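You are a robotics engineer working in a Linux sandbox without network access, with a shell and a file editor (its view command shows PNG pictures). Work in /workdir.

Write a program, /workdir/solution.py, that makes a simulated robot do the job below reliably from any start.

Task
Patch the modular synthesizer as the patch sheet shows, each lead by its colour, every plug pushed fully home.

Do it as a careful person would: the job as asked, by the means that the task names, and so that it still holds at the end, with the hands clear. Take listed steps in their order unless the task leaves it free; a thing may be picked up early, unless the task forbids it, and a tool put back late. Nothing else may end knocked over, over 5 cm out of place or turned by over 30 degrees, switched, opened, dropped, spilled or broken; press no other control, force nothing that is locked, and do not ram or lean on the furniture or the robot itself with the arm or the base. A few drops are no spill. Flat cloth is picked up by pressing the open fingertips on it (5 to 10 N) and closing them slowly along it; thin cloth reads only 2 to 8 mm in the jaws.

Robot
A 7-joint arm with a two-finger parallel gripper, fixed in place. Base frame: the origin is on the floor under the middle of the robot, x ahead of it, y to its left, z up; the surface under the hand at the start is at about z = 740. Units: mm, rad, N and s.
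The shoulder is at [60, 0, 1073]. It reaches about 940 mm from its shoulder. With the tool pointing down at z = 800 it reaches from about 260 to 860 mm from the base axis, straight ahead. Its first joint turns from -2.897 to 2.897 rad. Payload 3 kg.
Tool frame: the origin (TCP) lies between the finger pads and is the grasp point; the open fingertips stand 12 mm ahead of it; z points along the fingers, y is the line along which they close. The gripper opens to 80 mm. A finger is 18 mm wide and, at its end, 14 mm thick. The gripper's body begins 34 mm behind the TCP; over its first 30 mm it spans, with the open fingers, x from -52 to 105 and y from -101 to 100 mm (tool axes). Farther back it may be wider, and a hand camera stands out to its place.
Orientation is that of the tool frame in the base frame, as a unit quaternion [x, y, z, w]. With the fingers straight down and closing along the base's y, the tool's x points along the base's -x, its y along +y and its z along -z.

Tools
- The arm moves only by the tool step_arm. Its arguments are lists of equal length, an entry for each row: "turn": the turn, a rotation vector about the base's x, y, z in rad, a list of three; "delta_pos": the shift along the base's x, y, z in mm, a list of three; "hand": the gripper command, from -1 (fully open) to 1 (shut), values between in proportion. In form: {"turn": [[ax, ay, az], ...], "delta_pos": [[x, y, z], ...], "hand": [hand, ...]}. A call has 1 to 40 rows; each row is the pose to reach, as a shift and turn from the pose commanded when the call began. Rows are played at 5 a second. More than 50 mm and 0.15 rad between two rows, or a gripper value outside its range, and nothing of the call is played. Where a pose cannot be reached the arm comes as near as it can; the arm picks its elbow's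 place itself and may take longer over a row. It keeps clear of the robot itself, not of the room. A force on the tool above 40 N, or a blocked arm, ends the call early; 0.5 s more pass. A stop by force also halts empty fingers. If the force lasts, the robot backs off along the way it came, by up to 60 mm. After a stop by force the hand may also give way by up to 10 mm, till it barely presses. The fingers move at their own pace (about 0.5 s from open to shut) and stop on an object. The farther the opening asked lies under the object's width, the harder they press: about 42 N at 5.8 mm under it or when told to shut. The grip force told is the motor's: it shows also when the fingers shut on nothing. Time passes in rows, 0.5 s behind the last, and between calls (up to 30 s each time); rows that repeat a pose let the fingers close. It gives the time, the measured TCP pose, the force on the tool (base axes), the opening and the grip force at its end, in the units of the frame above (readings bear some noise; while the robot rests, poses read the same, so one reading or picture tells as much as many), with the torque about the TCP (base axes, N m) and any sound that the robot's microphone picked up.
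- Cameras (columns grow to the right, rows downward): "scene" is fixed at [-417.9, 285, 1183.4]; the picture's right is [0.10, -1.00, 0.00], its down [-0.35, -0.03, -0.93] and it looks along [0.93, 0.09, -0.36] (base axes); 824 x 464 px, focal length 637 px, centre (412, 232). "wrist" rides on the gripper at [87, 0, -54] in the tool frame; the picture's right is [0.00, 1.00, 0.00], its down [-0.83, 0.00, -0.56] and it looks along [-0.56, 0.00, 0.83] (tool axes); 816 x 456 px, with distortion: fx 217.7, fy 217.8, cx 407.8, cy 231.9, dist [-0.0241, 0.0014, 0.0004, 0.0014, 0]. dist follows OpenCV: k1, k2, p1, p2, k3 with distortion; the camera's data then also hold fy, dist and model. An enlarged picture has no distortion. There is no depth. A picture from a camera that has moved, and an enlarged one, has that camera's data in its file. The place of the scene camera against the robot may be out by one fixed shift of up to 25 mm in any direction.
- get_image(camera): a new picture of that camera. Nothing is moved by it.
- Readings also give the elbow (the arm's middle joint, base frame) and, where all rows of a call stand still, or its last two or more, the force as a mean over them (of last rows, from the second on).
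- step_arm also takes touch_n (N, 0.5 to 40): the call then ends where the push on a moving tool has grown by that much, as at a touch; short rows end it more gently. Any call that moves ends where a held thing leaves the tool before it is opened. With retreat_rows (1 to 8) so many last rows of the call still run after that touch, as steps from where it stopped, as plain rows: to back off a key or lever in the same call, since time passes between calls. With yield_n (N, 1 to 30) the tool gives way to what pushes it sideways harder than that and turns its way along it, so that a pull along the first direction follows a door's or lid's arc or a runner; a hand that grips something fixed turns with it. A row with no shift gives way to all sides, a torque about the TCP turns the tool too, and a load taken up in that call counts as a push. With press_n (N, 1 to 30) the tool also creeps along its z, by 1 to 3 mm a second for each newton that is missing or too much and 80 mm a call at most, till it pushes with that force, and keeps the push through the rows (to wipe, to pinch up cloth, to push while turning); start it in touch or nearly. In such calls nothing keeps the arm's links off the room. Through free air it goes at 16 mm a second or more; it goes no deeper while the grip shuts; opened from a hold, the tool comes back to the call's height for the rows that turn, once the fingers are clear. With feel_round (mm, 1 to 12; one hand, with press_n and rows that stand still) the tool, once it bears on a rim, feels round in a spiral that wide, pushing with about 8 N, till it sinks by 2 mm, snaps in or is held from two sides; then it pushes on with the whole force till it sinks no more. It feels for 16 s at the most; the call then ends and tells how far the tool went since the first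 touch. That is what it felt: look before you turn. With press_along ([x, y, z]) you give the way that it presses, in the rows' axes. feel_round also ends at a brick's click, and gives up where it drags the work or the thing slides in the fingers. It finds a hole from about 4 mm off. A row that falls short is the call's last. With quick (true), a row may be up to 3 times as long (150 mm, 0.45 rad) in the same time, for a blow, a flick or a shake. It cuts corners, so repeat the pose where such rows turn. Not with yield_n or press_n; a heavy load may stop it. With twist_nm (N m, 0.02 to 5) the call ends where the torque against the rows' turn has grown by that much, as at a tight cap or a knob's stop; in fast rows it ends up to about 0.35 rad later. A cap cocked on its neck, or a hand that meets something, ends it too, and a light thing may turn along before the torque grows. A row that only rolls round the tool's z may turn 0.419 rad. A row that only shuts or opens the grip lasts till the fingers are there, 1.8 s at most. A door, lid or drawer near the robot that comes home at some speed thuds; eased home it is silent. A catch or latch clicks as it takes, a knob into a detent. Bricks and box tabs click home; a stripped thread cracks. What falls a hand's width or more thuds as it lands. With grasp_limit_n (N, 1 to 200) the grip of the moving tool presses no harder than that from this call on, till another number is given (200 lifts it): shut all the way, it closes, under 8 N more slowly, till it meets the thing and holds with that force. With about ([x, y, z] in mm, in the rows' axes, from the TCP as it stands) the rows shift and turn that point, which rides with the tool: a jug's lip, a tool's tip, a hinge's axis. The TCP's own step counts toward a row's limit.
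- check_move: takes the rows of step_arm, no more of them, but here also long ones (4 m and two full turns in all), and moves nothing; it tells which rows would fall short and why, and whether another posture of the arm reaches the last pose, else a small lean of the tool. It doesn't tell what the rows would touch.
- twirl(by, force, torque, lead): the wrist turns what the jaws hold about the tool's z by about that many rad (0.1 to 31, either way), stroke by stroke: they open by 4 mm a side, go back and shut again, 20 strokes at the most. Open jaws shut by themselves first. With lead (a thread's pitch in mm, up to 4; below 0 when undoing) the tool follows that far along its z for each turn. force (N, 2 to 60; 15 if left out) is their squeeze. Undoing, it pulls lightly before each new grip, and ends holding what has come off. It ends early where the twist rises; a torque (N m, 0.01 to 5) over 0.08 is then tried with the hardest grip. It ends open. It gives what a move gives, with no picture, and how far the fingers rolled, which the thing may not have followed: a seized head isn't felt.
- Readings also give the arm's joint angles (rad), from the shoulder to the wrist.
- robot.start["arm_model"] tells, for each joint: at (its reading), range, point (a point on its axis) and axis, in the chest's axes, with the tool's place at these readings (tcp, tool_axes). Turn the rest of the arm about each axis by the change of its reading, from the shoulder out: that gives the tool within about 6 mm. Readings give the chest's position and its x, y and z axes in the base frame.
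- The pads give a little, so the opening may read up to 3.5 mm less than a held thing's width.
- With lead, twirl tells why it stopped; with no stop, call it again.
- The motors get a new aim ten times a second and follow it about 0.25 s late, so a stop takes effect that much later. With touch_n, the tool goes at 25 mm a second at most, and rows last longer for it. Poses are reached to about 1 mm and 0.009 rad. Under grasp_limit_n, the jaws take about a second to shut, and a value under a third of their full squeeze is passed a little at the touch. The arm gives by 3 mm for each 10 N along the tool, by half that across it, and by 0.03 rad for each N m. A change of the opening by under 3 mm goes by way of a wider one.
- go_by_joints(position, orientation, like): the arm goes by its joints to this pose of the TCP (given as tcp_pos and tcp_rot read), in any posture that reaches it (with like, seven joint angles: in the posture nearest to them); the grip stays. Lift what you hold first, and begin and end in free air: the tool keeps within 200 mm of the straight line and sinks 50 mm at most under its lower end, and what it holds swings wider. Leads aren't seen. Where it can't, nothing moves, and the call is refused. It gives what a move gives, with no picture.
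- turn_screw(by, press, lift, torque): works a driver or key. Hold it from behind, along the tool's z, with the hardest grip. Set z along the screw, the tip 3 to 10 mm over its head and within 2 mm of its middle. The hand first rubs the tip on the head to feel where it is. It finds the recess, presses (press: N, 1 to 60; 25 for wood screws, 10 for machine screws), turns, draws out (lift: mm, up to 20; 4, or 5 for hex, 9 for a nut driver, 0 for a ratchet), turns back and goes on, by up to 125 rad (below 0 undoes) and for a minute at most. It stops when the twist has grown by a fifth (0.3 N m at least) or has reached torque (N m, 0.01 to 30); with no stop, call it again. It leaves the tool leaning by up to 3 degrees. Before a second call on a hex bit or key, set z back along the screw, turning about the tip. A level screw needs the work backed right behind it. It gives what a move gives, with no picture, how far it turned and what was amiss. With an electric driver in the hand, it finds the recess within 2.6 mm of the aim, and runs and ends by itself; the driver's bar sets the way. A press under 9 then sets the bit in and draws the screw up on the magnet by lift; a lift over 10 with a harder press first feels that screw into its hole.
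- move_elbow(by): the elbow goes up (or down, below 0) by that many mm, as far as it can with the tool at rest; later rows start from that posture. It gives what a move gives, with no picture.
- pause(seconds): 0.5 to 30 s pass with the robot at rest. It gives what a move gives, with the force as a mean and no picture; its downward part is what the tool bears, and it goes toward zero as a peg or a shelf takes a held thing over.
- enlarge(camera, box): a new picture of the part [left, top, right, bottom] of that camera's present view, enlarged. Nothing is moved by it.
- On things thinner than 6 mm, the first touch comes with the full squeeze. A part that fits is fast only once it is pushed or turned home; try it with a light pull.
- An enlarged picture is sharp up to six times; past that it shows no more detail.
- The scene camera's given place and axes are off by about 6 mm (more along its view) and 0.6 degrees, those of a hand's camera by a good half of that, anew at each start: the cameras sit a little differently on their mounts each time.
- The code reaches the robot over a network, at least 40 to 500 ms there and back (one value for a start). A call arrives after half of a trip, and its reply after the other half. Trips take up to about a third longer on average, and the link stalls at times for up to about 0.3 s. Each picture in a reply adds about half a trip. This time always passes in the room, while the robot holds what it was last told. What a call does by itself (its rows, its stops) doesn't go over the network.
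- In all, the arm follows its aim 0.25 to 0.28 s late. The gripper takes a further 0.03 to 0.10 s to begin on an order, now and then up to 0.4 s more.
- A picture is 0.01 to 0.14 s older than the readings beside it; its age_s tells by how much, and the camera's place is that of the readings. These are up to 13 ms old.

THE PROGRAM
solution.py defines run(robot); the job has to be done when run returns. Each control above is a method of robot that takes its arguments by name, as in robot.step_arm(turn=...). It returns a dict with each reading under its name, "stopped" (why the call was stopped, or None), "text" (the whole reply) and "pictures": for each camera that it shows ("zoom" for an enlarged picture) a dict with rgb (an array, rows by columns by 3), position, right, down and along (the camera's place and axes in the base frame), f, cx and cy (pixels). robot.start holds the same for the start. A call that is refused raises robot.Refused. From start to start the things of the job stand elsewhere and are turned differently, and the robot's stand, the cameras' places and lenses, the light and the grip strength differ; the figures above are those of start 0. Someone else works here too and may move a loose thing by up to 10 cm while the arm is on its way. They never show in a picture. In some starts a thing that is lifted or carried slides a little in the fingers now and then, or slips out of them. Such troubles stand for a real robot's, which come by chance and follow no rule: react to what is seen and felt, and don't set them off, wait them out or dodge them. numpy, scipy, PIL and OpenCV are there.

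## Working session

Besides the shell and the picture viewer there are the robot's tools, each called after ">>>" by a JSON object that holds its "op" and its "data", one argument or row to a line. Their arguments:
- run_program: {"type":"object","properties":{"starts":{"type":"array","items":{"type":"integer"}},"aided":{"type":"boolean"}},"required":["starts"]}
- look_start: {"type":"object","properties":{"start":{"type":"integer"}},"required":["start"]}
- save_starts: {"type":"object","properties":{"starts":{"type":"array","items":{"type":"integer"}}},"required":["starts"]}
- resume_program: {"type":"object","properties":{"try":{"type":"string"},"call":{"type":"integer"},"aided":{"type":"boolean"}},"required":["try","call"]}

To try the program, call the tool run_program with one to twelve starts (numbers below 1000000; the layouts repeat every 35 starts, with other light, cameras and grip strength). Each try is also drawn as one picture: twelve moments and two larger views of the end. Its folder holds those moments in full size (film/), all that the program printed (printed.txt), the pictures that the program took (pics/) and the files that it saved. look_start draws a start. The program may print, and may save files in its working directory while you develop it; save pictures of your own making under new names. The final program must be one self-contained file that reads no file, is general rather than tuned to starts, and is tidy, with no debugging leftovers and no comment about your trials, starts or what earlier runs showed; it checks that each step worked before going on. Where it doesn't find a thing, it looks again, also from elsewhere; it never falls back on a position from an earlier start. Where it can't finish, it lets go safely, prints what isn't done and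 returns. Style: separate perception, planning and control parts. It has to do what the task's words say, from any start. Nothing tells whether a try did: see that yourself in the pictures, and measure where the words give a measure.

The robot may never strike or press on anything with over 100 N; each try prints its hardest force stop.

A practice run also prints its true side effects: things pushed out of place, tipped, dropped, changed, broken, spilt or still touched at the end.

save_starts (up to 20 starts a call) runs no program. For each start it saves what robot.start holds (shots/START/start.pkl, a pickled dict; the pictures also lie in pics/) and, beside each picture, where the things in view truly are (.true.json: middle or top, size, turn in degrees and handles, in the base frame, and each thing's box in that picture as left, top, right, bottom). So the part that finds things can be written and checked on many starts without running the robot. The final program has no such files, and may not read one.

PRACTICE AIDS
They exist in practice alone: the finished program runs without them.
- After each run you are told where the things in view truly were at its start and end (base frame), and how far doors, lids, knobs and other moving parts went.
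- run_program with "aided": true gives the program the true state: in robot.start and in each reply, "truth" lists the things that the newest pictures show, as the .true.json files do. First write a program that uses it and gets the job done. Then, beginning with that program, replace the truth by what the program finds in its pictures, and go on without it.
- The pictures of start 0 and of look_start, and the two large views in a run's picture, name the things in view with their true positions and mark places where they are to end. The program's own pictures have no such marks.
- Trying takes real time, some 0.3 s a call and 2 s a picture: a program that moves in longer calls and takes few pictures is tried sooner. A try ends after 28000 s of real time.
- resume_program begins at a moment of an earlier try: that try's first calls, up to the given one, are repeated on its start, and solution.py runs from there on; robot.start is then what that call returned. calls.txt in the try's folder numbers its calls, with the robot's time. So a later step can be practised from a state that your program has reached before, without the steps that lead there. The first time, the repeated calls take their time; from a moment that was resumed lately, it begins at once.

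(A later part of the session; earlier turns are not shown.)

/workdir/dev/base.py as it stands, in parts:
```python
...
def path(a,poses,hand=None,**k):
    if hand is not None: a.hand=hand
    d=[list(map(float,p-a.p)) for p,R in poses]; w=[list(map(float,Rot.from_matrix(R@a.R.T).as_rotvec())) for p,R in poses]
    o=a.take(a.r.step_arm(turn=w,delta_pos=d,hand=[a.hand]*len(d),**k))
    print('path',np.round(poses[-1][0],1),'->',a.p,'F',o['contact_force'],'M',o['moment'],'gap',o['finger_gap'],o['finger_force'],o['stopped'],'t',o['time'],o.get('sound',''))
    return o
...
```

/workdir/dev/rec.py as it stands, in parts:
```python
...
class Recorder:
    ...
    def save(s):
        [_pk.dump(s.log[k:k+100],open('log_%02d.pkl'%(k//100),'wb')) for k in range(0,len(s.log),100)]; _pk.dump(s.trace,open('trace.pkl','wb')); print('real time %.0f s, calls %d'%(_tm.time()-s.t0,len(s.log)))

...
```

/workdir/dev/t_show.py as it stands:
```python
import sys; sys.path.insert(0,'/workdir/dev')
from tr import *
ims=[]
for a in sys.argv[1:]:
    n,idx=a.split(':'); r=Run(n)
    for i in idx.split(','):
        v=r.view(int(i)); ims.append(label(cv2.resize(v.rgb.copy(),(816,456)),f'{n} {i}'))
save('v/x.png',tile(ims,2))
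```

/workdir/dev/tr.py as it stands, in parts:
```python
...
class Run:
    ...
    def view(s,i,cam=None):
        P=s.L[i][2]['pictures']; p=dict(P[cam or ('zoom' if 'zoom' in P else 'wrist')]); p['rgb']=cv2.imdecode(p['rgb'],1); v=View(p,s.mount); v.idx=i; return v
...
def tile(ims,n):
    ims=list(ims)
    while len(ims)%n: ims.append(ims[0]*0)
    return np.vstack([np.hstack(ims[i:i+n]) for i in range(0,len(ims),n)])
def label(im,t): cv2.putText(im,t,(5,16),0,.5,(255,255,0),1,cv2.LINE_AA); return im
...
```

>>> {"op": "run_program", "data": {
  "starts": [105,109,110,111,113,115],
  "aided": true
}}

```text
start 105: the program ran to its end; ended at 1350 s after 505 calls; force stops 2, the hardest at 40 N; side effects: none; picture: runs/039_start105/film.png
truly, at the start (base frame, mm): blue patch lead middle [252.0, 509.0, 742.0]; blue patch plug middle [164.0, 437.0, 745.0], turned -39.0 degrees; blue patch plug middle [199.0, 408.0, 745.0], turned -39.0 degrees; red patch lead middle [399.0, 659.0, 742.0]; red patch plug middle [311.0, 587.0, 746.0], turned -39.0 degrees; red patch plug middle [347.0, 558.0, 745.0], turned -39.0 degrees; green patch lead middle [408.0, 180.0, 742.0]; green patch plug middle [274.0, 320.0, 745.0], turned -139.0 degrees; green patch plug middle [542.0, 41.0, 745.0], turned -139.0 degrees; orange patch lead middle [694.0, 238.0, 742.0]; orange patch plug middle [640.0, 138.0, 745.0], turned -41.0 degrees; purple patch lead middle [777.0, 253.0, 742.0]; purple patch plug middle [722.0, 154.0, 745.0], turned -17.0 degrees; purple patch plug middle [766.0, 140.0, 745.0], turned -17.0 degrees; address label middle [178.0, 670.0, 815.0], turned -45.0 degrees; label feeder middle [197.0, 689.0, 777.0], turned -45.0 degrees
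truly, at the end (base frame, mm): blue patch lead middle [455.0, 486.0, 836.0]; blue patch plug middle [396.0, 463.0, 803.0], turned 44.0 degrees; blue patch plug middle [439.0, 413.0, 803.0], turned 101.0 degrees; red patch lead middle [423.0, 419.0, 828.0]; red patch plug middle [482.0, 363.0, 803.0], turned -3.0 degrees; red patch plug middle [396.0, 376.0, 803.0], turned 147.0 degrees; green patch lead middle [417.0, 339.0, 828.0]; green patch plug middle [397.0, 419.0, 804.0], turned -100.0 degrees; green patch plug middle [525.0, 313.0, 803.0], turned 107.0 degrees; orange patch lead middle [477.0, 271.0, 825.0]; orange patch plug middle [439.0, 327.0, 803.0], turned 136.0 degrees; orange patch plug middle [568.0, 263.0, 803.0], turned 118.0 degrees; purple patch lead middle [579.0, 265.0, 866.0]; purple patch plug middle [482.0, 277.0, 803.0], turned 157.0 degrees; purple patch plug middle [569.0, 219.0, 803.0], turned -104.0 degrees; modular synthesizer middle [484.0, 342.0, 768.0], turned -49.0 degrees
                                                                                                                                                                                                                                                                                                                                                                                                                                                                                                                                                                                                                                                                                                                                                                                                                                                                                                                                                                                                                                                                                                                                                                                                                                                                                                                                                                                                                           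                                                                                                                                                                                                                                                                                                                                                                                                                                                                                                                                                                                                                                                                                                                                                                                                                                                                                                                                                                                                                                                                                                                                                     
RESULT 10 t 1349.5

start 109: the program ran to its end; ended at 1976 s after 730 calls; force stops 0; side effects: none; picture: runs/039_start109/film.png
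truly, at the start (base frame, mm): blue patch lead middle [454.0, 689.0, 742.0]; blue patch plug middle [366.0, 653.0, 745.0], turned -73.0 degrees; blue patch plug middle [380.0, 609.0, 745.0], turned -73.0 degrees; red patch lead middle [438.0, 580.0, 742.0]; red patch plug middle [340.0, 523.0, 745.0], turned -48.0 degrees; red patch plug middle [371.0, 489.0, 745.0], turned -48.0 degrees; green patch lead middle [415.0, 328.0, 742.0]; green patch plug middle [288.0, 474.0, 745.0], turned -142.0 degrees; green patch plug middle [543.0, 182.0, 745.0], turned -142.0 degrees; orange patch lead middle [719.0, 149.0, 744.0]; orange patch plug middle [618.0, 97.0, 745.0], turned -52.0 degrees; orange patch plug middle [648.0, 63.0, 745.0], turned -52.0 degrees; purple patch lead middle [786.0, 170.0, 742.0]; purple patch plug middle [752.0, 68.0, 745.0], turned -3.0 degrees; purple patch plug middle [777.0, 56.0, 745.0], turned -14.0 degrees
truly, at the end (base frame, mm): blue patch lead middle [523.0, 479.0, 829.0]; blue patch plug middle [510.0, 421.0, 803.0], turned -75.0 degrees; blue patch plug middle [457.0, 460.0, 803.0], turned -11.0 degrees; red patch lead middle [464.0, 373.0, 838.0]; red patch plug middle [477.0, 376.0, 803.0], turned -117.0 degrees; red patch plug middle [563.0, 381.0, 803.0], turned 136.0 degrees; green patch lead middle [515.0, 339.0, 812.0]; green patch plug middle [468.0, 417.0, 803.0], turned -77.0 degrees; green patch plug middle [616.0, 342.0, 803.0], turned -6.0 degrees; orange patch lead middle [610.0, 360.0, 852.0]; orange patch plug middle [530.0, 336.0, 803.0], turned 119.0 degrees; orange patch plug middle [669.0, 302.0, 803.0], turned -134.0 degrees; purple patch lead middle [657.0, 331.0, 848.0]; purple patch plug middle [679.0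, 259.0, 803.0], turned -46.0 degrees; purple patch plug middle [582.0, 297.0, 803.0], turned -82.0 degrees; modular synthesizer middle [569.0, 361.0, 768.0], turned -37.0 degrees
                                                                                                                                                                                                                                                                                                                                                                                                                                                                                                                                                                                                                                                                                                                                                                                                                                                                                                                                                                                                                                                                                                                                                                                                                                                                                                                                                                                                                                                                                                                                                                                                                                                                                                                                                                                                                                                                                                                                                                                                                                                                                                                                                                                                                                                                                                            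                                                                                                                                                                                                                                                                    
RESULT 10 t 1975.8

start 110: the program ran to its end; ended at 1039 s after 428 calls; force stops 0; side effects: none; picture: runs/039_start110/film.png
truly, at the start (base frame, mm): blue patch lead middle [369.0, 633.0, 743.0]; blue patch plug middle [260.0, 607.0, 746.0], turned -64.0 degrees; blue patch plug middle [276.0, 568.0, 747.0], turned -64.0 degrees; red patch lead middle [297.0, 583.0, 743.0]; red patch plug middle [230.0, 492.0, 745.0], turned -24.0 degrees; red patch plug middle [272.0, 473.0, 745.0], turned -25.0 degrees; green patch lead middle [350.0, 241.0, 742.0]; green patch plug middle [224.0, 388.0, 745.0], turned -142.0 degrees; green patch plug middle [477.0, 94.0, 745.0], turned -142.0 degrees; orange patch lead middle [662.0, 114.0, 742.0]; orange patch plug middle [563.0, 80.0, 745.0], turned -75.0 degrees; orange patch plug middle [575.0, 36.0, 745.0], turned -75.0 degrees; purple patch lead middle [788.0, 160.0, 742.0]; purple patch plug middle [691.0, 102.0, 745.0], turned -47.0 degrees; purple patch plug middle [722.0, 68.0, 745.0], turned -47.0 degrees; modular synthesizer middle [466.0, 317.0, 768.0], turned -42.0 degrees
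truly, at the end (base frame, mm): blue patch lead middle [406.0, 460.0, 816.0]; blue patch plug middle [412.0, 381.0, 803.0], turned 20.0 degrees; blue patch plug middle [363.0, 425.0, 803.0], turned 32.0 degrees; red patch lead middle [423.0, 397.0, 839.0]; red patch plug middle [375.0, 340.0, 803.0], turned -33.0 degrees; red patch plug middle [461.0, 337.0, 803.0], turned 59.0 degrees; green patch lead middle [405.0, 301.0, 841.0]; green patch plug middle [370.0, 382.0, 803.0], turned -98.0 degrees; green patch plug middle [510.0, 293.0, 803.0], turned -36.0 degrees; orange patch lead middle [508.0, 314.0, 846.0]; orange patch plug middle [424.0, 296.0, 803.0], turned 130.0 degrees; orange patch plug middle [559.0, 249.0, 803.0], turned -123.0 degrees; purple patch lead middle [543.0, 277.0, 853.0]; purple patch plug middle [473.0, 251.0, 803.0], turned 110.0 degrees; purple patch plug middle [566.0, 205.0, 803.0], turned -53.0 degrees; modular synthesizer middle [466.0, 317.0, 768.0], turned -42.0 degrees
                                                                                                                                                                                                                                                                                                                                                                                                                                                                                                                                                                                                                                                                                                                                                                                                                                                                                                                                                                                                                                                                                                                                                                                                                                                                                                                                                                                                                             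                                                                                                                                                                                                                                                                                                                                                                                                                                                                                                                                                                                                                                                                                                                                                                                                                                                                                                                                                                                                                                                                                                                                                   
RESULT 10 t 1038.7

start 111: the program ran to its end; ended at 1391 s after 512 calls; force stops 1, the hardest at 40 N; side effects: none; picture: runs/039_start111/film.png
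truly, at the start (base frame, mm): blue patch lead middle [399.0, 574.0, 742.0]; blue patch plug middle [308.0, 507.0, 745.0], turned -42.0 degrees; blue patch plug middle [342.0, 476.0, 745.0], turned -42.0 degrees; red patch lead middle [447.0, 518.0, 742.0]; red patch plug middle [361.0, 446.0, 745.0], turned -38.0 degrees; red patch plug middle [397.0, 417.0, 745.0], turned -38.0 degrees; green patch lead middle [415.0, 220.0, 742.0]; green patch plug middle [267.0, 345.0, 745.0], turned -133.0 degrees; green patch plug middle [564.0, 95.0, 745.0], turned -133.0 degrees; orange patch lead middle [740.0, 72.0, 743.0]; orange patch plug middle [630.0, 45.0, 745.0], turned -64.0 degrees; orange patch plug middle [650.0, 3.0, 745.0], turned -64.0 degrees; purple patch lead middle [854.0, 110.0, 742.0]; purple patch plug middle [752.0, 62.0, 745.0], turned -53.0 degrees; purple patch plug middle [780.0, 25.0, 745.0], turned -53.0 degrees
truly, at the end (base frame, mm): blue patch lead middle [464.0, 409.0, 816.0]; blue patch plug middle [472.0, 398.0, 803.0], turned 164.0 degrees; blue patch plug middle [516.0, 349.0, 803.0], turned 122.0 degrees; red patch lead middle [504.0, 350.0, 828.0]; red patch plug middle [474.0, 311.0, 803.0], turned 168.0 degrees; red patch plug middle [560.0, 299.0, 803.0], turned 78.0 degrees; green patch lead middle [492.0, 297.0, 835.0]; green patch plug middle [474.0, 354.0, 803.0], turned -86.0 degrees; green patch plug middle [603.0, 250.0, 803.0], turned 108.0 degrees; orange patch lead middle [603.0, 270.0, 852.0]; orange patch plug middle [518.0, 262.0, 803.0], turned 140.0 degrees; orange patch plug middle [647.0, 200.0, 803.0], turned -147.0 degrees; purple patch lead middle [636.0, 231.0, 849.0]; purple patch plug middle [561.0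, 213.0, 803.0], turned 122.0 degrees; purple patch plug middle [648.0, 156.0, 803.0], turned -59.0 degrees; modular synthesizer middle [562.0, 278.0, 768.0], turned -49.0 degrees
                                                                                                                                                                                                                                                                                                                                                                                                                                                                                                                                                                                                                                                                                                                                                                                                                                                                                                                                                                                                                                                                                                                                                                                                                                                                                                                                                                                                                                                                                                                                                                                                                                                                                                                                                                                                                                                                                                                                                                                                                                                                                                                                                                                                                                                                                                            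                                                                                                                                                                                                                                                                    
RESULT 10 t 1391.2

start 113: the program ran to its end; ended at 1219 s after 540 calls; force stops 3, the hardest at 40 N; side effects: none; picture: runs/039_start113/film.png
truly, at the start (base frame, mm): blue patch lead middle [395.0, 511.0, 742.0]; blue patch plug middle [315.0, 430.0, 745.0], turned -33.0 degrees; blue patch plug middle [354.0, 405.0, 745.0], turned -33.0 degrees; red patch lead middle [360.0, 338.0, 742.0]; red patch plug middle [250.0, 312.0, 745.0], turned -65.0 degrees; red patch plug middle [269.0, 270.0, 745.0], turned -65.0 degrees; green patch lead middle [496.0, -17.0, 742.0]; green patch plug middle [364.0, 125.0, 745.0], turned -140.0 degrees; green patch plug middle [629.0, -158.0, 745.0], turned -140.0 degrees; orange patch lead middle [741.0, 25.0, 742.0]; orange patch plug middle [663.0, -57.0, 745.0], turned -55.0 degrees; purple patch lead middle [798.0, -36.0, 742.0]; purple patch plug middle [725.0, -123.0, 745.0], turned -28.0 degrees; purple patch plug middle [766.0, -145.0, 745.0], turned -28.0 degrees; address label middle [214.0, 494.0, 815.0], turned -45.0 degrees; label feeder middle [232.0, 512.0, 777.0], turned -45.0 degrees
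truly, at the end (base frame, mm): blue patch lead middle [434.0, 204.0, 818.0]; blue patch plug middle [461.0, 222.0, 803.0], turned -85.0 degrees; blue patch plug middle [412.0, 267.0, 803.0], turned -179.0 degrees; red patch lead middle [492.0, 221.0, 822.0]; red patch plug middle [423.0, 181.0, 803.0], turned 35.0 degrees; red patch plug middle [509.0, 177.0, 803.0], turned 168.0 degrees; green patch lead middle [518.0, 216.0, 825.0]; green patch plug middle [557.0, 133.0, 803.0], turned 55.0 degrees; green patch plug middle [419.0, 224.0, 803.0], turned 172.0 degrees; orange patch lead middle [512.0, 99.0, 816.0]; orange patch plug middle [471.0, 137.0, 803.0], turned 164.0 degrees; orange patch plug middle [606.0, 88.0, 803.0], turned 80.0 degrees; purple patch lead middle [602.0, 112.0, 836.0]; purple patch plug middle [612.0, 44.0, 803.0], turned -79.0 degrees; purple patch plug middle [519.0, 92.0, 803.0], turned -88.0 degrees; modular synthesizer middle [513.0, 157.0, 768.0], turned -43.0 degrees
                                                                                                                                                                                                                                                                                                                                                                                                                                                                                                                                                                                                                                                                                                                                                                                                                                                                                                                                                                                                                                                                                                                                                                                                                                                                                                                                                                                                                                 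                                                                                                                                                                                                                                                                                                                                                                                                                                                                                                                                                                                                                                                                                                                                                                                                                                                                                                                                                                                                                                                                                                                                               
RESULT 10 t 1219.3

start 115: the program ran to its end; ended at 1437 s after 582 calls; force stops 1, the hardest at 49 N; side effects: none; picture: runs/039_start115/film.png
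truly, at the start (base frame, mm): blue patch lead middle [301.0, 563.0, 742.0]; blue patch plug middle [193.0, 529.0, 745.0], turned -61.0 degrees; blue patch plug middle [215.0, 489.0, 745.0], turned -61.0 degrees; red patch lead middle [401.0, 542.0, 742.0]; red patch plug middle [298.0, 496.0, 745.0], turned -54.0 degrees; red patch plug middle [325.0, 459.0, 745.0], turned -54.0 degrees; green patch lead middle [490.0, 169.0, 742.0]; green patch plug middle [358.0, 311.0, 745.0], turned -140.0 degrees; green patch plug middle [622.0, 28.0, 745.0], turned -140.0 degrees; orange patch lead middle [777.0, 327.0, 767.0]; orange patch plug middle [741.0, 236.0, 746.0], turned -25.0 degrees; orange patch plug middle [785.0, 220.0, 745.0], turned -21.0 degrees; purple patch lead middle [719.0, 205.0, 742.0]; purple patch plug middle [648.0, 116.0, 745.0], turned -27.0 degrees; purple patch plug middle [689.0, 96.0, 745.0], turned -27.0 degrees
truly, at the end (base frame, mm): blue patch lead middle [506.0, 437.0, 815.0]; blue patch plug middle [518.0, 437.0, 803.0], turned -129.0 degrees; blue patch plug middle [475.0, 487.0, 803.0], turned -129.0 degrees; red patch lead middle [538.0, 445.0, 821.0]; red patch plug middle [476.0, 400.0, 803.0], turned 43.0 degrees; red patch plug middle [561.0, 386.0, 803.0], turned 162.0 degrees; green patch lead middle [512.0, 424.0, 873.0]; green patch plug middle [476.0, 443.0, 803.0], turned -178.0 degrees; green patch plug middle [604.0, 336.0, 803.0], turned -60.0 degrees; orange patch lead middle [588.0, 271.0, 817.0]; orange patch plug middle [518.0, 350.0, 803.0], turned 134.0 degrees; orange patch plug middle [647.0, 286.0, 803.0], turned 104.0 degrees; purple patch lead middle [638.0, 307.0, 863.0]; purple patch plug middle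 [561.0, 300.0, 803.0], turned 176.0 degrees; purple patch plug middle [648.0, 242.0, 803.0], turned -104.0 degrees; modular synthesizer middle [563.0, 366.0, 768.0], turned -49.0 degrees
                                                                                                                                                                                                                                                                                                                                                                                                                                                                                                                                                                                                                                                                                                                                                                                                                                                                                                                                                                                                                                                                                                                                                                                                                                                                                                                                                                                                                                                                                                                                                                                                                                                                                                                                                                                                                                                                                                                                                                                                                                                                                                                                                                                                                                                                                                    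                                                                                                                                                                                                                                                                            
RESULT 10 t 1437.4
```

```bash
cd /workdir; python3 dev/s.py 039_start105 039_start109 039_start110 | cut -c1-900 | sed -E 's/ roll up\([^)]*\) IN#[0-9]+t/ →t/'
```

```text
== 039_start105
L0.88,0.87 c0.0 grip#31 →t104
L0.85 c1.9 grip#66 →t196
L0.88,0.85 c1.4 c0.8 c1.4 <<The red lead: the arm was stopped: stopped in row 2: the force on the tool passed its limit at 40 N (the readi>> overlook#95 L0.88,0.86 c2.8 c0.8 grip#105 →t296
L0.93 None place[-296.1,-106.9] unplug#145 lay_out#148 up(5,0.1,0.99) IN#155t399
L0.88 c0.2 grip#170 →t486
L0.90 c0.4 grip#201 →t567
L0.89 None place[-296.1,-106.9] unplug#244 lay_out#247 overlook#253 up(1,0.0,0.86) IN#262t700
overlook#270 up(1,0.0,0.89) sweep_round#276 IN#278t743
up(1,-0.0,0.91) sweep_round#288 IN#292t772
L0.91 c0.2 grip#307 →t867
L0.84,0.77 c3.3 c1.2 grip#340 →t946
L- L- place[327.,-30.] unplug#385 lay_out#388 up(12,-0.0,0.81) IN#397t1059
L0.88 c0.0 grip#412 →t1144
L0.80,0.66 c0.0 grip#441 →t1224
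L0.88 c0.2 grip#476 →t1320
inspect{} <<The patch is done.>> <<real time 2021 s, calls 506>> <<RESULT 10 t 1349.5>>
odd: 29:40N 92:40N 348:move_e
== 039_start109
L0.87,0.85 c0.4 c1.3 c0.4 grip#31 →t105
L0.93 c1.7 grip#67 →t195
L0.86,0.85 c2.0 c0.8 grip#96 →t274
L- L- place[-302.,-30.] unplug#140 lay_out#143 up(5,0.1,0.89) IN#152t385
L0.88 c8.3 place[-302.,-30.] unplug#172 lay_out#175 up(5,-0.1,0.91) IN#182t476
L0.48 c4.9 c5.4 grip#197 roll roll carry#221 carry#224 pull_clear#224 pull_clear#224 pull_clear#224 pull_clear#224 pull_clear#224 roll! <<The red lead: it is caught under the case.>> place[-302.,-30.] put_down#228 overlook#231 L0.84,0.46 c3.2 grip#241 →t731
L0.88 c0.2 grip#272 →t815
L- L- L0.81 None place[-296.1,-106.9] unplug#322 carry#325 pull_clear#325 carry#328 pull_clear#328 carry#331 pull_clear#331 carry#334 pull_clear#334 carry#337 pull_clear#337 lay_out#337 carry#340 carry#343 pull_clear#343 pull_clear#343 pull_clear#343 pull_clear#343 pull_clear#343 <<The green lead: it is caught under the case.>> place[-296.1,-106.9] carry#346 carry#349 pull_clear#349 pull_clear#349 pull_clear#349 pull_clear#349 pull_clear#349 put_down#352 overlook#355 inspect{6: None} L0.90,0.81 c2.5 c5.9 c2.4 grip#379 →t1070
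L0.84 None place[-296.1,-106.9] unplug#419 lay_out#422 up(1,0.0,0.80) IN#429t1170
L0.90 c0.3 grip#444 →t1258
L0.93,0.92 c0.0 grip#473 →t1340
L0.79 c2.2 c2.5 grip#511 →t1441
overlook#533 up(8,-0.2,0.59) sweep_round#539 IN#541t1481
overlook#549 up(8,-0.2,0.59) sweep_round#555 IN#557t1524
up(8,-0.1,0.46) IN#571t1552
<<The orange lead: the plug is not upright in the jaws.>> place[327.,-0.] put_down#581 overlook#584 L0.96 c2.3 grip#594 →t1676
L0.80,0.76 c1.8 c0.8 c0.9 grip#624 →t1753
L0.81 c0.2 grip#659 →t1841
inspect{} L0.84 c1.2 grip#702 →t1946
inspect{} <<The patch is done.>> <<real time 3169 s, calls 731>> <<RESULT 10 t 1975.8>>
odd: 39:move_e 354:POP 602:move_e
== 039_start110
L0.84,0.82 c1.0 c3.0 c1.0 grip#31 →t95
L0.81 c0.8 c0.6 grip#67 →t183
L0.90,0.88 c0.3 c0.0 grip#98 →t263
L0.84 c0.4 grip#137 →t347
L0.89 c0.2 grip#166 →t418
L0.88 None place[-302.,-30.] unplug#206 lay_out#209 up(1,0.0,0.82) IN#216t512
L0.90 c1.0 c1.1 grip#232 →t600
L0.87,0.83 c0.0 c0.8 c0.0 grip#263 →t674
L0.90 c0.9 grip#298 →t764
L0.84,0.82 c0.0 grip#329 →t838
L- L0.60 None place[321.1,-106.9] unplug#373 lay_out#376 up(13,0.0,0.69) IN#383t936
L0.68 c0.0 grip#398 →t1011
inspect{} <<The patch is done.>> <<real time 1596 s, calls 429>> <<RESULT 10 t 1038.7>>
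odd: 39:move_e
```

```bash
cd /workdir && python3 dev/s.py 039_start111 039_start113 039_start115 | cut -c1-900 | sed -E 's/ roll up\([^)]*\) IN#[0-9]+t/ →t/'
```

```text
== 039_start111
L0.86,0.86 c3.0 c0.5 c0.6 <<The blue lead: the arm was stopped: stopped in row 2: the force on the tool passed its limit at 40 N (the read>> overlook#32 L0.85,0.85 c2.0 c3.0 c2.0 <<The blue lead: something is under the hand.>> overlook#46 L0.87,0.85 c2.8 c3.3 c3.0 grip#56 →t162
L0.84 c6.0 place[-296.1,-106.9] unplug#96 lay_out#99 up(0,0.1,0.90) IN#109t268
L0.87 c0.0 grip#124 →t354
L0.92,0.82 c0.9 c4.1 c1.0 grip#155 →t432
L0.88 c6.1 place[-296.1,-106.9] unplug#195 lay_out#198 up(5,0.0,0.95) IN#205t539
L0.90 c0.0 grip#220 →t624
L0.92 c0.0 grip#249 →t705
L0.90 None place[-296.1,-106.9] unplug#289 lay_out#292 up(1,0.0,0.97) IN#301t812
L0.90 c0.0 grip#316 →t907
L0.83,0.77 c0.8 c0.2 grip#348 →t987
L0.81 c1.7 grip#384 →t1083
L0.80,0.80 c0.0 c0.1 c0.0 grip#413 →t1162
L- L- L0.78 None place[321.1,-106.9] unplug#457 lay_out#460 up(13,0.0,0.95) IN#467t1277
L0.80 c0.0 grip#482 →t1356
inspect{} <<The patch is done.>> <<real time 1928 s, calls 513>> <<RESULT 10 t 1391.2>>
odd: 28:40N 30:move_e 100:move_e 324:move_e 349:move_e
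== 039_start113
L0.85,0.85 c3.6 c0.4 grip#31 →t84
L0.85 c3.0 place[-296.1,-106.9] unplug#71 lay_out#74 up(0,-0.0,0.89) IN#81t169
L0.87 c0.3 grip#96 →t239
L0.88,0.86 c0.0 grip#125 →t306
L0.88 c0.3 grip#160 →t385
L0.84 c3.7 L0.88 c0.0 grip#193 →t478
L0.83 c4.5 place[-296.1,-106.9] unplug#233 lay_out#236 up(1,-0.1,0.44) IN#243t567
L- L0.89 c0.0 grip#268 →t657
up(9,-0.2,0.49) sweep_round#292 IN#294t676
up(9,-0.2,0.52) sweep_round#304 IN#306t697
up(9,-0.2,0.60) IN#319t719
up(9,-0.2,0.53) sweep_round#329 IN#331t738
up(9,-0.2,0.49) IN#343t760
up(9,1.0,0.78)! →t817
L0.85,0.81 c1.2 c3.0 c1.2 grip#380 →t884
L- place[296.1,-106.9] unplug#421 lay_out#424 up(12,-0.0,0.81) IN#431t969
L0.91 c0.0 grip#446 →t1042
L0.85,0.81 c0.0 c1.0 c0.0 grip#475 →t1108
L0.80 c0.8 grip#510 →t1186
inspect{} <<The patch is done.>> <<real time 1962 s, calls 541>> <<RESULT 10 t 1219.3>>
odd: 286:40N 312:move_e 319:40N 336:40N 372:move_e 381:move_e
== 039_start115
L0.77,0.70 c0.0 grip#32 →t92
L0.74 c3.2 place[-160.,-162.] unplug#73 lay_out#76 up(0,-0.0,0.70) IN#83t180
L0.85 c0.0 grip#98 →t254
carry#122! up(3,-0.1,0.58) IN#131t287
up(3,-0.1,0.50) sweep_round#141 IN#143t307
up(3,-0.1,0.52) sweep_round#153 IN#155t329
<<The blue lead: the plug does not go into its jack.>> place[-160.,-162.] carry#166 carry#172 pull_clear#173 carry#179 pull_clear#179 pull_clear#179 pull_clear#179 pull_clear#179 put_down#182 overlook#185 L0.83 c0.3 grip#195 →t498
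L0.83,0.80 c0.0 grip#224 →t566
L0.81 c0.4 grip#259 →t647
L0.85 c0.0 grip#288 →t721
L0.88 None place[-271.1,-106.9] unplug#334 carry#340 pull_clear#341 lay_out#344 up(1,-0.0,0.72) IN#351t894
up(1,-0.0,0.66) sweep_round#361 IN#363t916
L0.84 c1.2 grip#379 →t1001
L0.84,0.82 c2.2 c9.4 c2.4 grip#408 →t1070
L0.69 c12.9 place[327.,0.] unplug#448 lay_out#451 up(12,-0.0,0.70) IN#458t1160
L0.87 c0.0 grip#473 →t1237
L0.84,0.77 c0.0 grip#502 →t1304
up(13,-0.1,0.92) sweep_round#526 IN#528t1326
L0.80 c0.2 grip#552 →t1411
inspect{} <<The patch is done.>> <<real time 2234 s, calls 583>> <<RESULT 10 t 1437.4>>
odd: 26:move_e 40:move_e
```

```bash
cd /workdir && python3 dev/calls.py 039_start105 254-296 | grep -v -E "enlarge|get_image" | cut -c1-190; echo; python3 dev/calls.py 039_start113 270-300 | grep -v -E "enlarge|get_image" | cut -c1-190
```

```text
254 t687 r22 d(-26,55,-145) h1.00 touch=3.5 -> (-116.0,-14.3,52.3) y45 z(-0,-1) F(-0,-1,1) g9.7/43  |g(1.0,0.6,14.6)t0 z830
257 t690 r5 d(2,-1,-10) h1.00  -> (-113.9,-14.5,43.2) y45 z(-1,-1) F(0,-0,0) g9.7/43  |g(0.8,0.1,15.5)t0 z820
258 t693 r6 d(-0,-1,-17) h1.00 touch=12.0 -> (-114.3,-15.6,38.1) y45 z(-1,-1) F(0,-1,2) g9.7/43 stopped in row 6:  |g(0.8,-0.4,14.4)t1 z816
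259 t694 r4 d(-2,-1,6) h1.00  -> (-114.3,-15.6,44.7) y45 z(-1,-1) F(-0,1,0) g9.7/43  |g(0.8,-0.4,15.0)t1 z822
260 t696 r6 d(-1,-1,-17) h1.00 touch=12.0 -> (-116.0,-16.4,40.1) y45 z(-1,-1) F(1,0,0) g9.7/43 stopped in row 5:  |g(0.6,0.4,14.4)t1 z818
261 t698 r4 d(2,2,4) h1.00  -> (-113.5,-15.1,44.9) y45 z(-1,-1) F(1,-1,-0) g9.7/43  |g(1.0,0.3,15.2)t1 z822
262 t700 r6 d(-0,-1,-17) h1.00 touch=12.0 -> (-114.0,-16.4,30.6) y45 z(-1,-1) F(-2,-1,7) g9.7/43  |g(0.3,-0.1,14.9)t1 z808
263 t702 r9 d(0,0,-17) h1.00 touch=12.7 -> (-113.1,-15.6,29.3) y45 z(-1,-1) F(-1,1,0) g9.7/43 stopped in row 5:  |g(0.0,-0.3,14.6)t3 z807
264 t704 r1 d(0,0,0) h1.00 lim=6.0 -> (-113.4,-16.8,29.1) y45 z(-1,-1) F(-1,2,-0) g10.5/8  |g(0.1,-0.8,14.4)t2 z807
265 t705 r1 d(0,0,0) h1.00 lim=200.0 -> (-113.6,-16.5,29.1) y45 z(-1,-1) F(-2,1,4) g10.1/43  |g(0.0,-0.6,14.4)t1 z807
266 t708 r8 d(0,0,-15) h1.00 touch=24.5 -> (-113.0,-15.1,28.7) y45 z(-1,-1) F(-0,-2,3) g10.1/43 stopped in row 8:  |g(-0.4,-0.0,15.0)t4 z806
267 t710 r7 d(0,0,26) h1.00  -> (-114.4,-16.3,53.8) y45 z(-1,-1) F(0,0,0) g10.1/43  |g(0.5,0.2,15.1)t2 z831
269 t720 r22 d(24,-53,146) h1.00 touch=3.5 -> (-90.6,-68.8,200.4) y-90 z(0,0) F(-1,-0,0) g10.1/42  |g(-0.3,-0.2,14.7)t1 z978
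271 t729 r22 d(-24,53,-146) h1.00 touch=3.5 -> (-113.2,-16.2,52.7) y45 z(-1,-1) F(0,0,-1) g10.1/43  |g(-0.4,0.4,15.0)t2 z830
274 t732 r2 d(9,10,-7) h1.00  -> (-104.7,-6.2,46.4) y45 z(0,-0) F(-0,-0,-1) g10.1/43  |g(0.2,0.4,14.7)t1 z824
275 t734 r6 d(0,0,-9) h1.00 touch=2.5 -> (-104.5,-6.9,39.4) y45 z(0,-0) F(-0,-0,1) g10.1/43 stopped in row 6:  |g(0.5,-0.2,14.7)t1 z817
276 t739 r17 d(-16,-0,1) h1.00 touch=6.0 -> (-120.8,-6.1,40.1) y45 z(0,-0) F(-0,0,0) g10.1/42  |g(-0.5,-0.3,14.4)t1 z818
277 t741 r5 d(8,-8,4) h1.00  -> (-114.1,-13.2,43.7) y45 z(0,-0) F(0,0,0) g10.1/43  |g(0.5,-0.0,15.0)t1 z821
278 t743 r6 d(0,-2,-17) h1.00 touch=12.0 -> (-113.7,-16.0,30.7) y45 z(0,-0) F(-0,-3,6) g10.1/43  |g(-0.5,-0.2,15.0)t2 z808
279 t745 r9 d(0,0,-17) h1.00 touch=14.4 -> (-113.0,-14.9,28.9) y45 z(0,-0) F(-2,-2,3) g10.1/43 stopped in row 6:  |g(-0.9,0.0,15.2)t4 z806
280 t747 r1 d(0,0,0) h1.00 lim=6.0 -> (-112.9,-15.5,29.0) y45 z(0,0) F(-2,-0,1) g10.5/7  |g(-0.5,-0.4,15.3)t3 z806
281 t748 r1 d(0,0,0) h1.00 lim=200.0 -> (-112.9,-15.5,29.0) y45 z(0,0) F(-1,-1,2) g9.8/43  |g(-0.5,-0.4,15.3)t3 z806
282 t751 r8 d(0,0,-15) h1.00 touch=25.7 -> (-112.9,-15.1,28.6) y45 z(0,0) F(1,-1,4) g9.9/43 stopped in row 8:  |g(-0.8,-0.1,14.9)t4 z806
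283 t753 r7 d(0,0,26) h1.00  -> (-111.5,-16.0,54.4) y45 z(0,0) F(1,-0,0) g9.9/43  |g(0.1,0.2,14.7)t2 z832
286 t756 r2 d(10,12,-8) h1.00  -> (-101.7,-3.9,44.9) y45 z(2,2) F(-0,-1,0) g9.8/43  |g(-0.2,-0.4,14.2)t0 z823
287 t758 r6 d(0,0,-9) h1.00 touch=2.5 -> (-103.0,-3.7,39.5) y45 z(2,2) F(1,0,-0) g9.8/43 stopped in row 6:  |g(-0.5,-0.3,14.8)t0 z817
288 t764 r17 d(-21,-0,1) h1.00 touch=6.0 -> (-124.9,-4.9,40.3) y45 z(2,2) F(-1,-0,-1) g9.8/43  |g(-0.3,-0.4,14.6)t0 z818
289 t766 r5 d(11,-11,3) h1.00  -> (-113.4,-14.4,44.6) y45 z(2,2) F(-1,0,1) g9.8/43  |g(-0.6,-0.4,14.9)t0 z822
290 t768 r6 d(-0,-1,-17) h1.00 touch=12.0 -> (-114.3,-15.2,38.5) y45 z(2,2) F(0,-1,2) g9.8/43 stopped in row 6:  |g(-0.4,-0.2,14.8)t0 z816
291 t770 r4 d(-1,0,6) h1.00  -> (-114.2,-15.9,43.6) y45 z(2,2) F(1,-0,-1) g9.8/43  |g(-0.9,0.3,14.9)t0 z821
292 t772 r6 d(-0,-1,-17) h1.00 touch=12.0 -> (-114.3,-16.6,29.9) y45 z(2,2) F(0,-2,7) g9.8/43  |g(-0.2,-0.1,14.2)t1 z808
293 t774 r9 d(0,0,-17) h1.00 touch=12.7 -> (-114.2,-16.4,26.2) y45 z(2,2) F(0,-1,-4) g9.8/43 heard: snap stopped in row 6:  |g(-0.6,0.0,14.5)t1 z804
294 t776 r5 d(1,2,-6) h1.00  -> (-114.2,-16.1,25.7) y45 z(2,1) F(-1,-5,7) g9.8/43  |g(-0.6,0.1,14.0)t1 z804
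295 t778 r1 d(0,0,4) h1.00  -> (-114.1,-16.2,25.7) y45 z(2,1) F(-2,-2,-0) g9.8/43  |g(-0.7,0.0,14.0)t1 z804
296 t779 r1 d(0,0,0) h0.50  -> (-113.3,-15.6,26.0) y45 z(2,1) F(1,-1,1) g19.8/0  |g(-1.7,-0.1,14.2)t1 z804


272 t627 r3 d(-11,1,-66) h1.00  -> (-224.6,20.6,47.5) y-0 z(-11,-0) F(0,0,1) g10.2/23  |g(11.4,0.2,7.1)t79 z830
273 t628 r1 d(0,0,0) h1.00 lim=6.0 -> (-225.0,20.1,47.3) y-0 z(-11,-0) F(-1,-0,1) g10.6/6  |g(11.1,0.4,6.9)t80 z830
274 t634 r26 d(41,0,-15) h1.00 touch=12.0 -> (-183.8,20.1,32.9) y-0 z(-0,0) F(1,0,-1) g10.6/6  |g(10.7,0.5,6.5)t90 z818
275 t635 r2 d(-8,-0,0) h1.00 lim=200.0 -> (-192.3,19.5,32.8) y-0 z(-0,0) F(1,0,-1) g10.2/25  |g(10.8,-0.3,6.4)t90 z818
276 t651 r13 d(241,-8,117) h1.00 touch=3.5 -> (49.5,10.6,151.1) y0 z(-5,-0) F(1,-0,-1) g10.2/25  |g(10.5,0.2,6.9)t86 z935
278 t653 r6 d(-14,0,-107) h1.00  -> (34.7,12.7,42.5) y-0 z(10,0) F(-1,-0,1) g10.2/25  |g(10.9,0.4,7.2)t100 z829
281 t655 r5 d(1,-1,-12) h1.00  -> (35.1,12.3,30.7) y-0 z(12,-0) F(-1,-0,-0) g10.2/25  |g(10.6,0.0,6.6)t102 z818
282 t657 r6 d(0,0,-17) h1.00 touch=12.0 -> (34.7,13.0,16.4) y-0 z(11,0) F(-2,-0,6) g10.2/25  |g(10.2,0.0,7.1)t101 z803
283 t658 r8 d(0,0,-16) h1.00 touch=13.8 -> (35.0,13.2,16.2) y-0 z(11,-0) F(-0,0,5) g10.2/25 stopped in row 5:  |g(10.7,-0.6,7.0)t101 z803
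284 t660 r1 d(0,0,0) h1.00 lim=6.0 -> (35.4,13.0,16.0) y-0 z(11,-0) F(-1,1,5) g10.5/6  |g(11.0,0.0,6.9)t102 z803
285 t661 r1 d(0,0,0) h1.00 lim=200.0 -> (35.7,13.0,15.8) y-0 z(11,0) F(-0,1,3) g10.1/25  |g(10.7,0.1,6.6)t101 z803
286 t663 r8 d(0,0,-15) h1.00 touch=24.6 -> (35.2,13.2,15.6) y-0 z(11,-0) F(-1,0,4) g10.1/25 stopped in row 6:  |g(11.3,0.3,6.4)t101 z803
287 t665 r7 d(0,0,26) h1.00  -> (35.4,12.6,39.3) y-0 z(11,-0) F(0,-0,0) g10.1/24  |g(10.9,-0.3,7.1)t101 z826
290 t666 r2 d(11,0,-7) h1.00  -> (45.9,13.0,32.8) y-0 z(12,-0) F(1,-0,-0) g10.1/25  |g(11.1,-0.2,6.8)t102 z820
291 t668 r6 d(0,0,-9) h1.00 touch=2.5 -> (45.2,13.3,23.7) y0 z(12,-0) F(0,0,-1) g10.1/25  |g(10.3,-0.0,6.6)t102 z811
292 t673 r17 d(-11,11,1) h1.00 touch=6.0 -> (35.4,23.9,24.4) y0 z(12,-0) F(0,-0,-1) g10.1/25  |g(11.4,-0.3,6.5)t102 z812
293 t674 r5 d(-0,-11,6) h1.00  -> (35.0,12.8,31.1) y-0 z(12,-0) F(-1,0,0) g10.1/25  |g(10.5,0.5,7.1)t102 z818
294 t676 r6 d(0,0,-17) h1.00 touch=12.0 -> (34.9,13.9,15.6) y-0 z(12,-0) F(-1,1,4) g10.1/25  |g(10.8,0.3,6.5)t102 z803
295 t678 r8 d(0,0,-15) h1.00 touch=16.0 -> (35.1,14.5,15.3) y-0 z(11,0) F(0,-0,4) g10.1/26 stopped in row 6:  |g(10.6,-0.6,7.1)t101 z802
296 t679 r1 d(0,0,0) h1.00 lim=6.0 -> (35.1,14.0,15.3) y-0 z(11,-0) F(-0,0,4) g10.4/6  |g(10.6,0.3,6.2)t102 z803
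297 t680 r1 d(0,0,0) h1.00 lim=200.0 -> (35.3,13.4,15.5) y-0 z(12,0) F(-0,0,4) g9.9/25  |g(10.4,-0.3,6.3)t102 z803
298 t682 r8 d(0,0,-15) h1.00 touch=23.8 -> (34.8,14.5,14.6) y-0 z(11,0) F(-1,-0,4) g9.9/25 stopped in row 7:  |g(10.3,0.1,6.3)t101 z802
299 t684 r7 d(0,0,27) h1.00  -> (35.2,12.4,41.1) y-0 z(12,-0) F(0,-0,0) g9.9/25  |g(10.4,0.1,7.0)t102 z828
```

```bash
cd /workdir && python3 dev/t_show.py 039_start105:255,272,284,298 039_start113:271,277,280,289 && ls -la v/x.png
```

```text
Traceback (most recent call last):
  File "/workdir/dev/t_show.py", line 7, in <module>
    v=r.view(int(i)); ims.append(label(cv2.resize(v.rgb.copy(),(816,456)),f'{n} {i}'))
  File "/workdir/dev/tr.py", line 25, in view
    P=s.L[i][2]['pictures']; p=dict(P[cam or ('zoom' if 'zoom' in P else 'wrist')]); p['rgb']=cv2.imdecode(p['rgb'],1); v=View(p,s.mount); v.idx=i; return v
                                    ~^^^^^^^^^^^^^^^^^^^^^^^^^^^^^^^^^^^^^^^^^^^^^
KeyError: 'wrist'
```

```bash
cd /workdir && cat > dev/t_show.py <<'E'
import sys; sys.path.insert(0,'/workdir/dev')
from tr import *
ims=[]
for a in sys.argv[1:]:
    n,idx=a.split(':'); r=Run(n)
    for i in idx.split(','):
        i=int(i)
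        while r.L[i][0] not in ('enlarge','get_image'): i+=1
        v=r.view(i); ims.append(label(cv2.resize(v.rgb.copy(),(816,456)),f'{n} {i}'))
save('v/x.png',tile(ims,2))
E
python3 dev/t_show.py 039_start105:255,272,284 039_start113:271,277,280 && ls -la v/x.png
```

```text
-rw-r--r-- 1 agent agent 2728448 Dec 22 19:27 v/x.png
```

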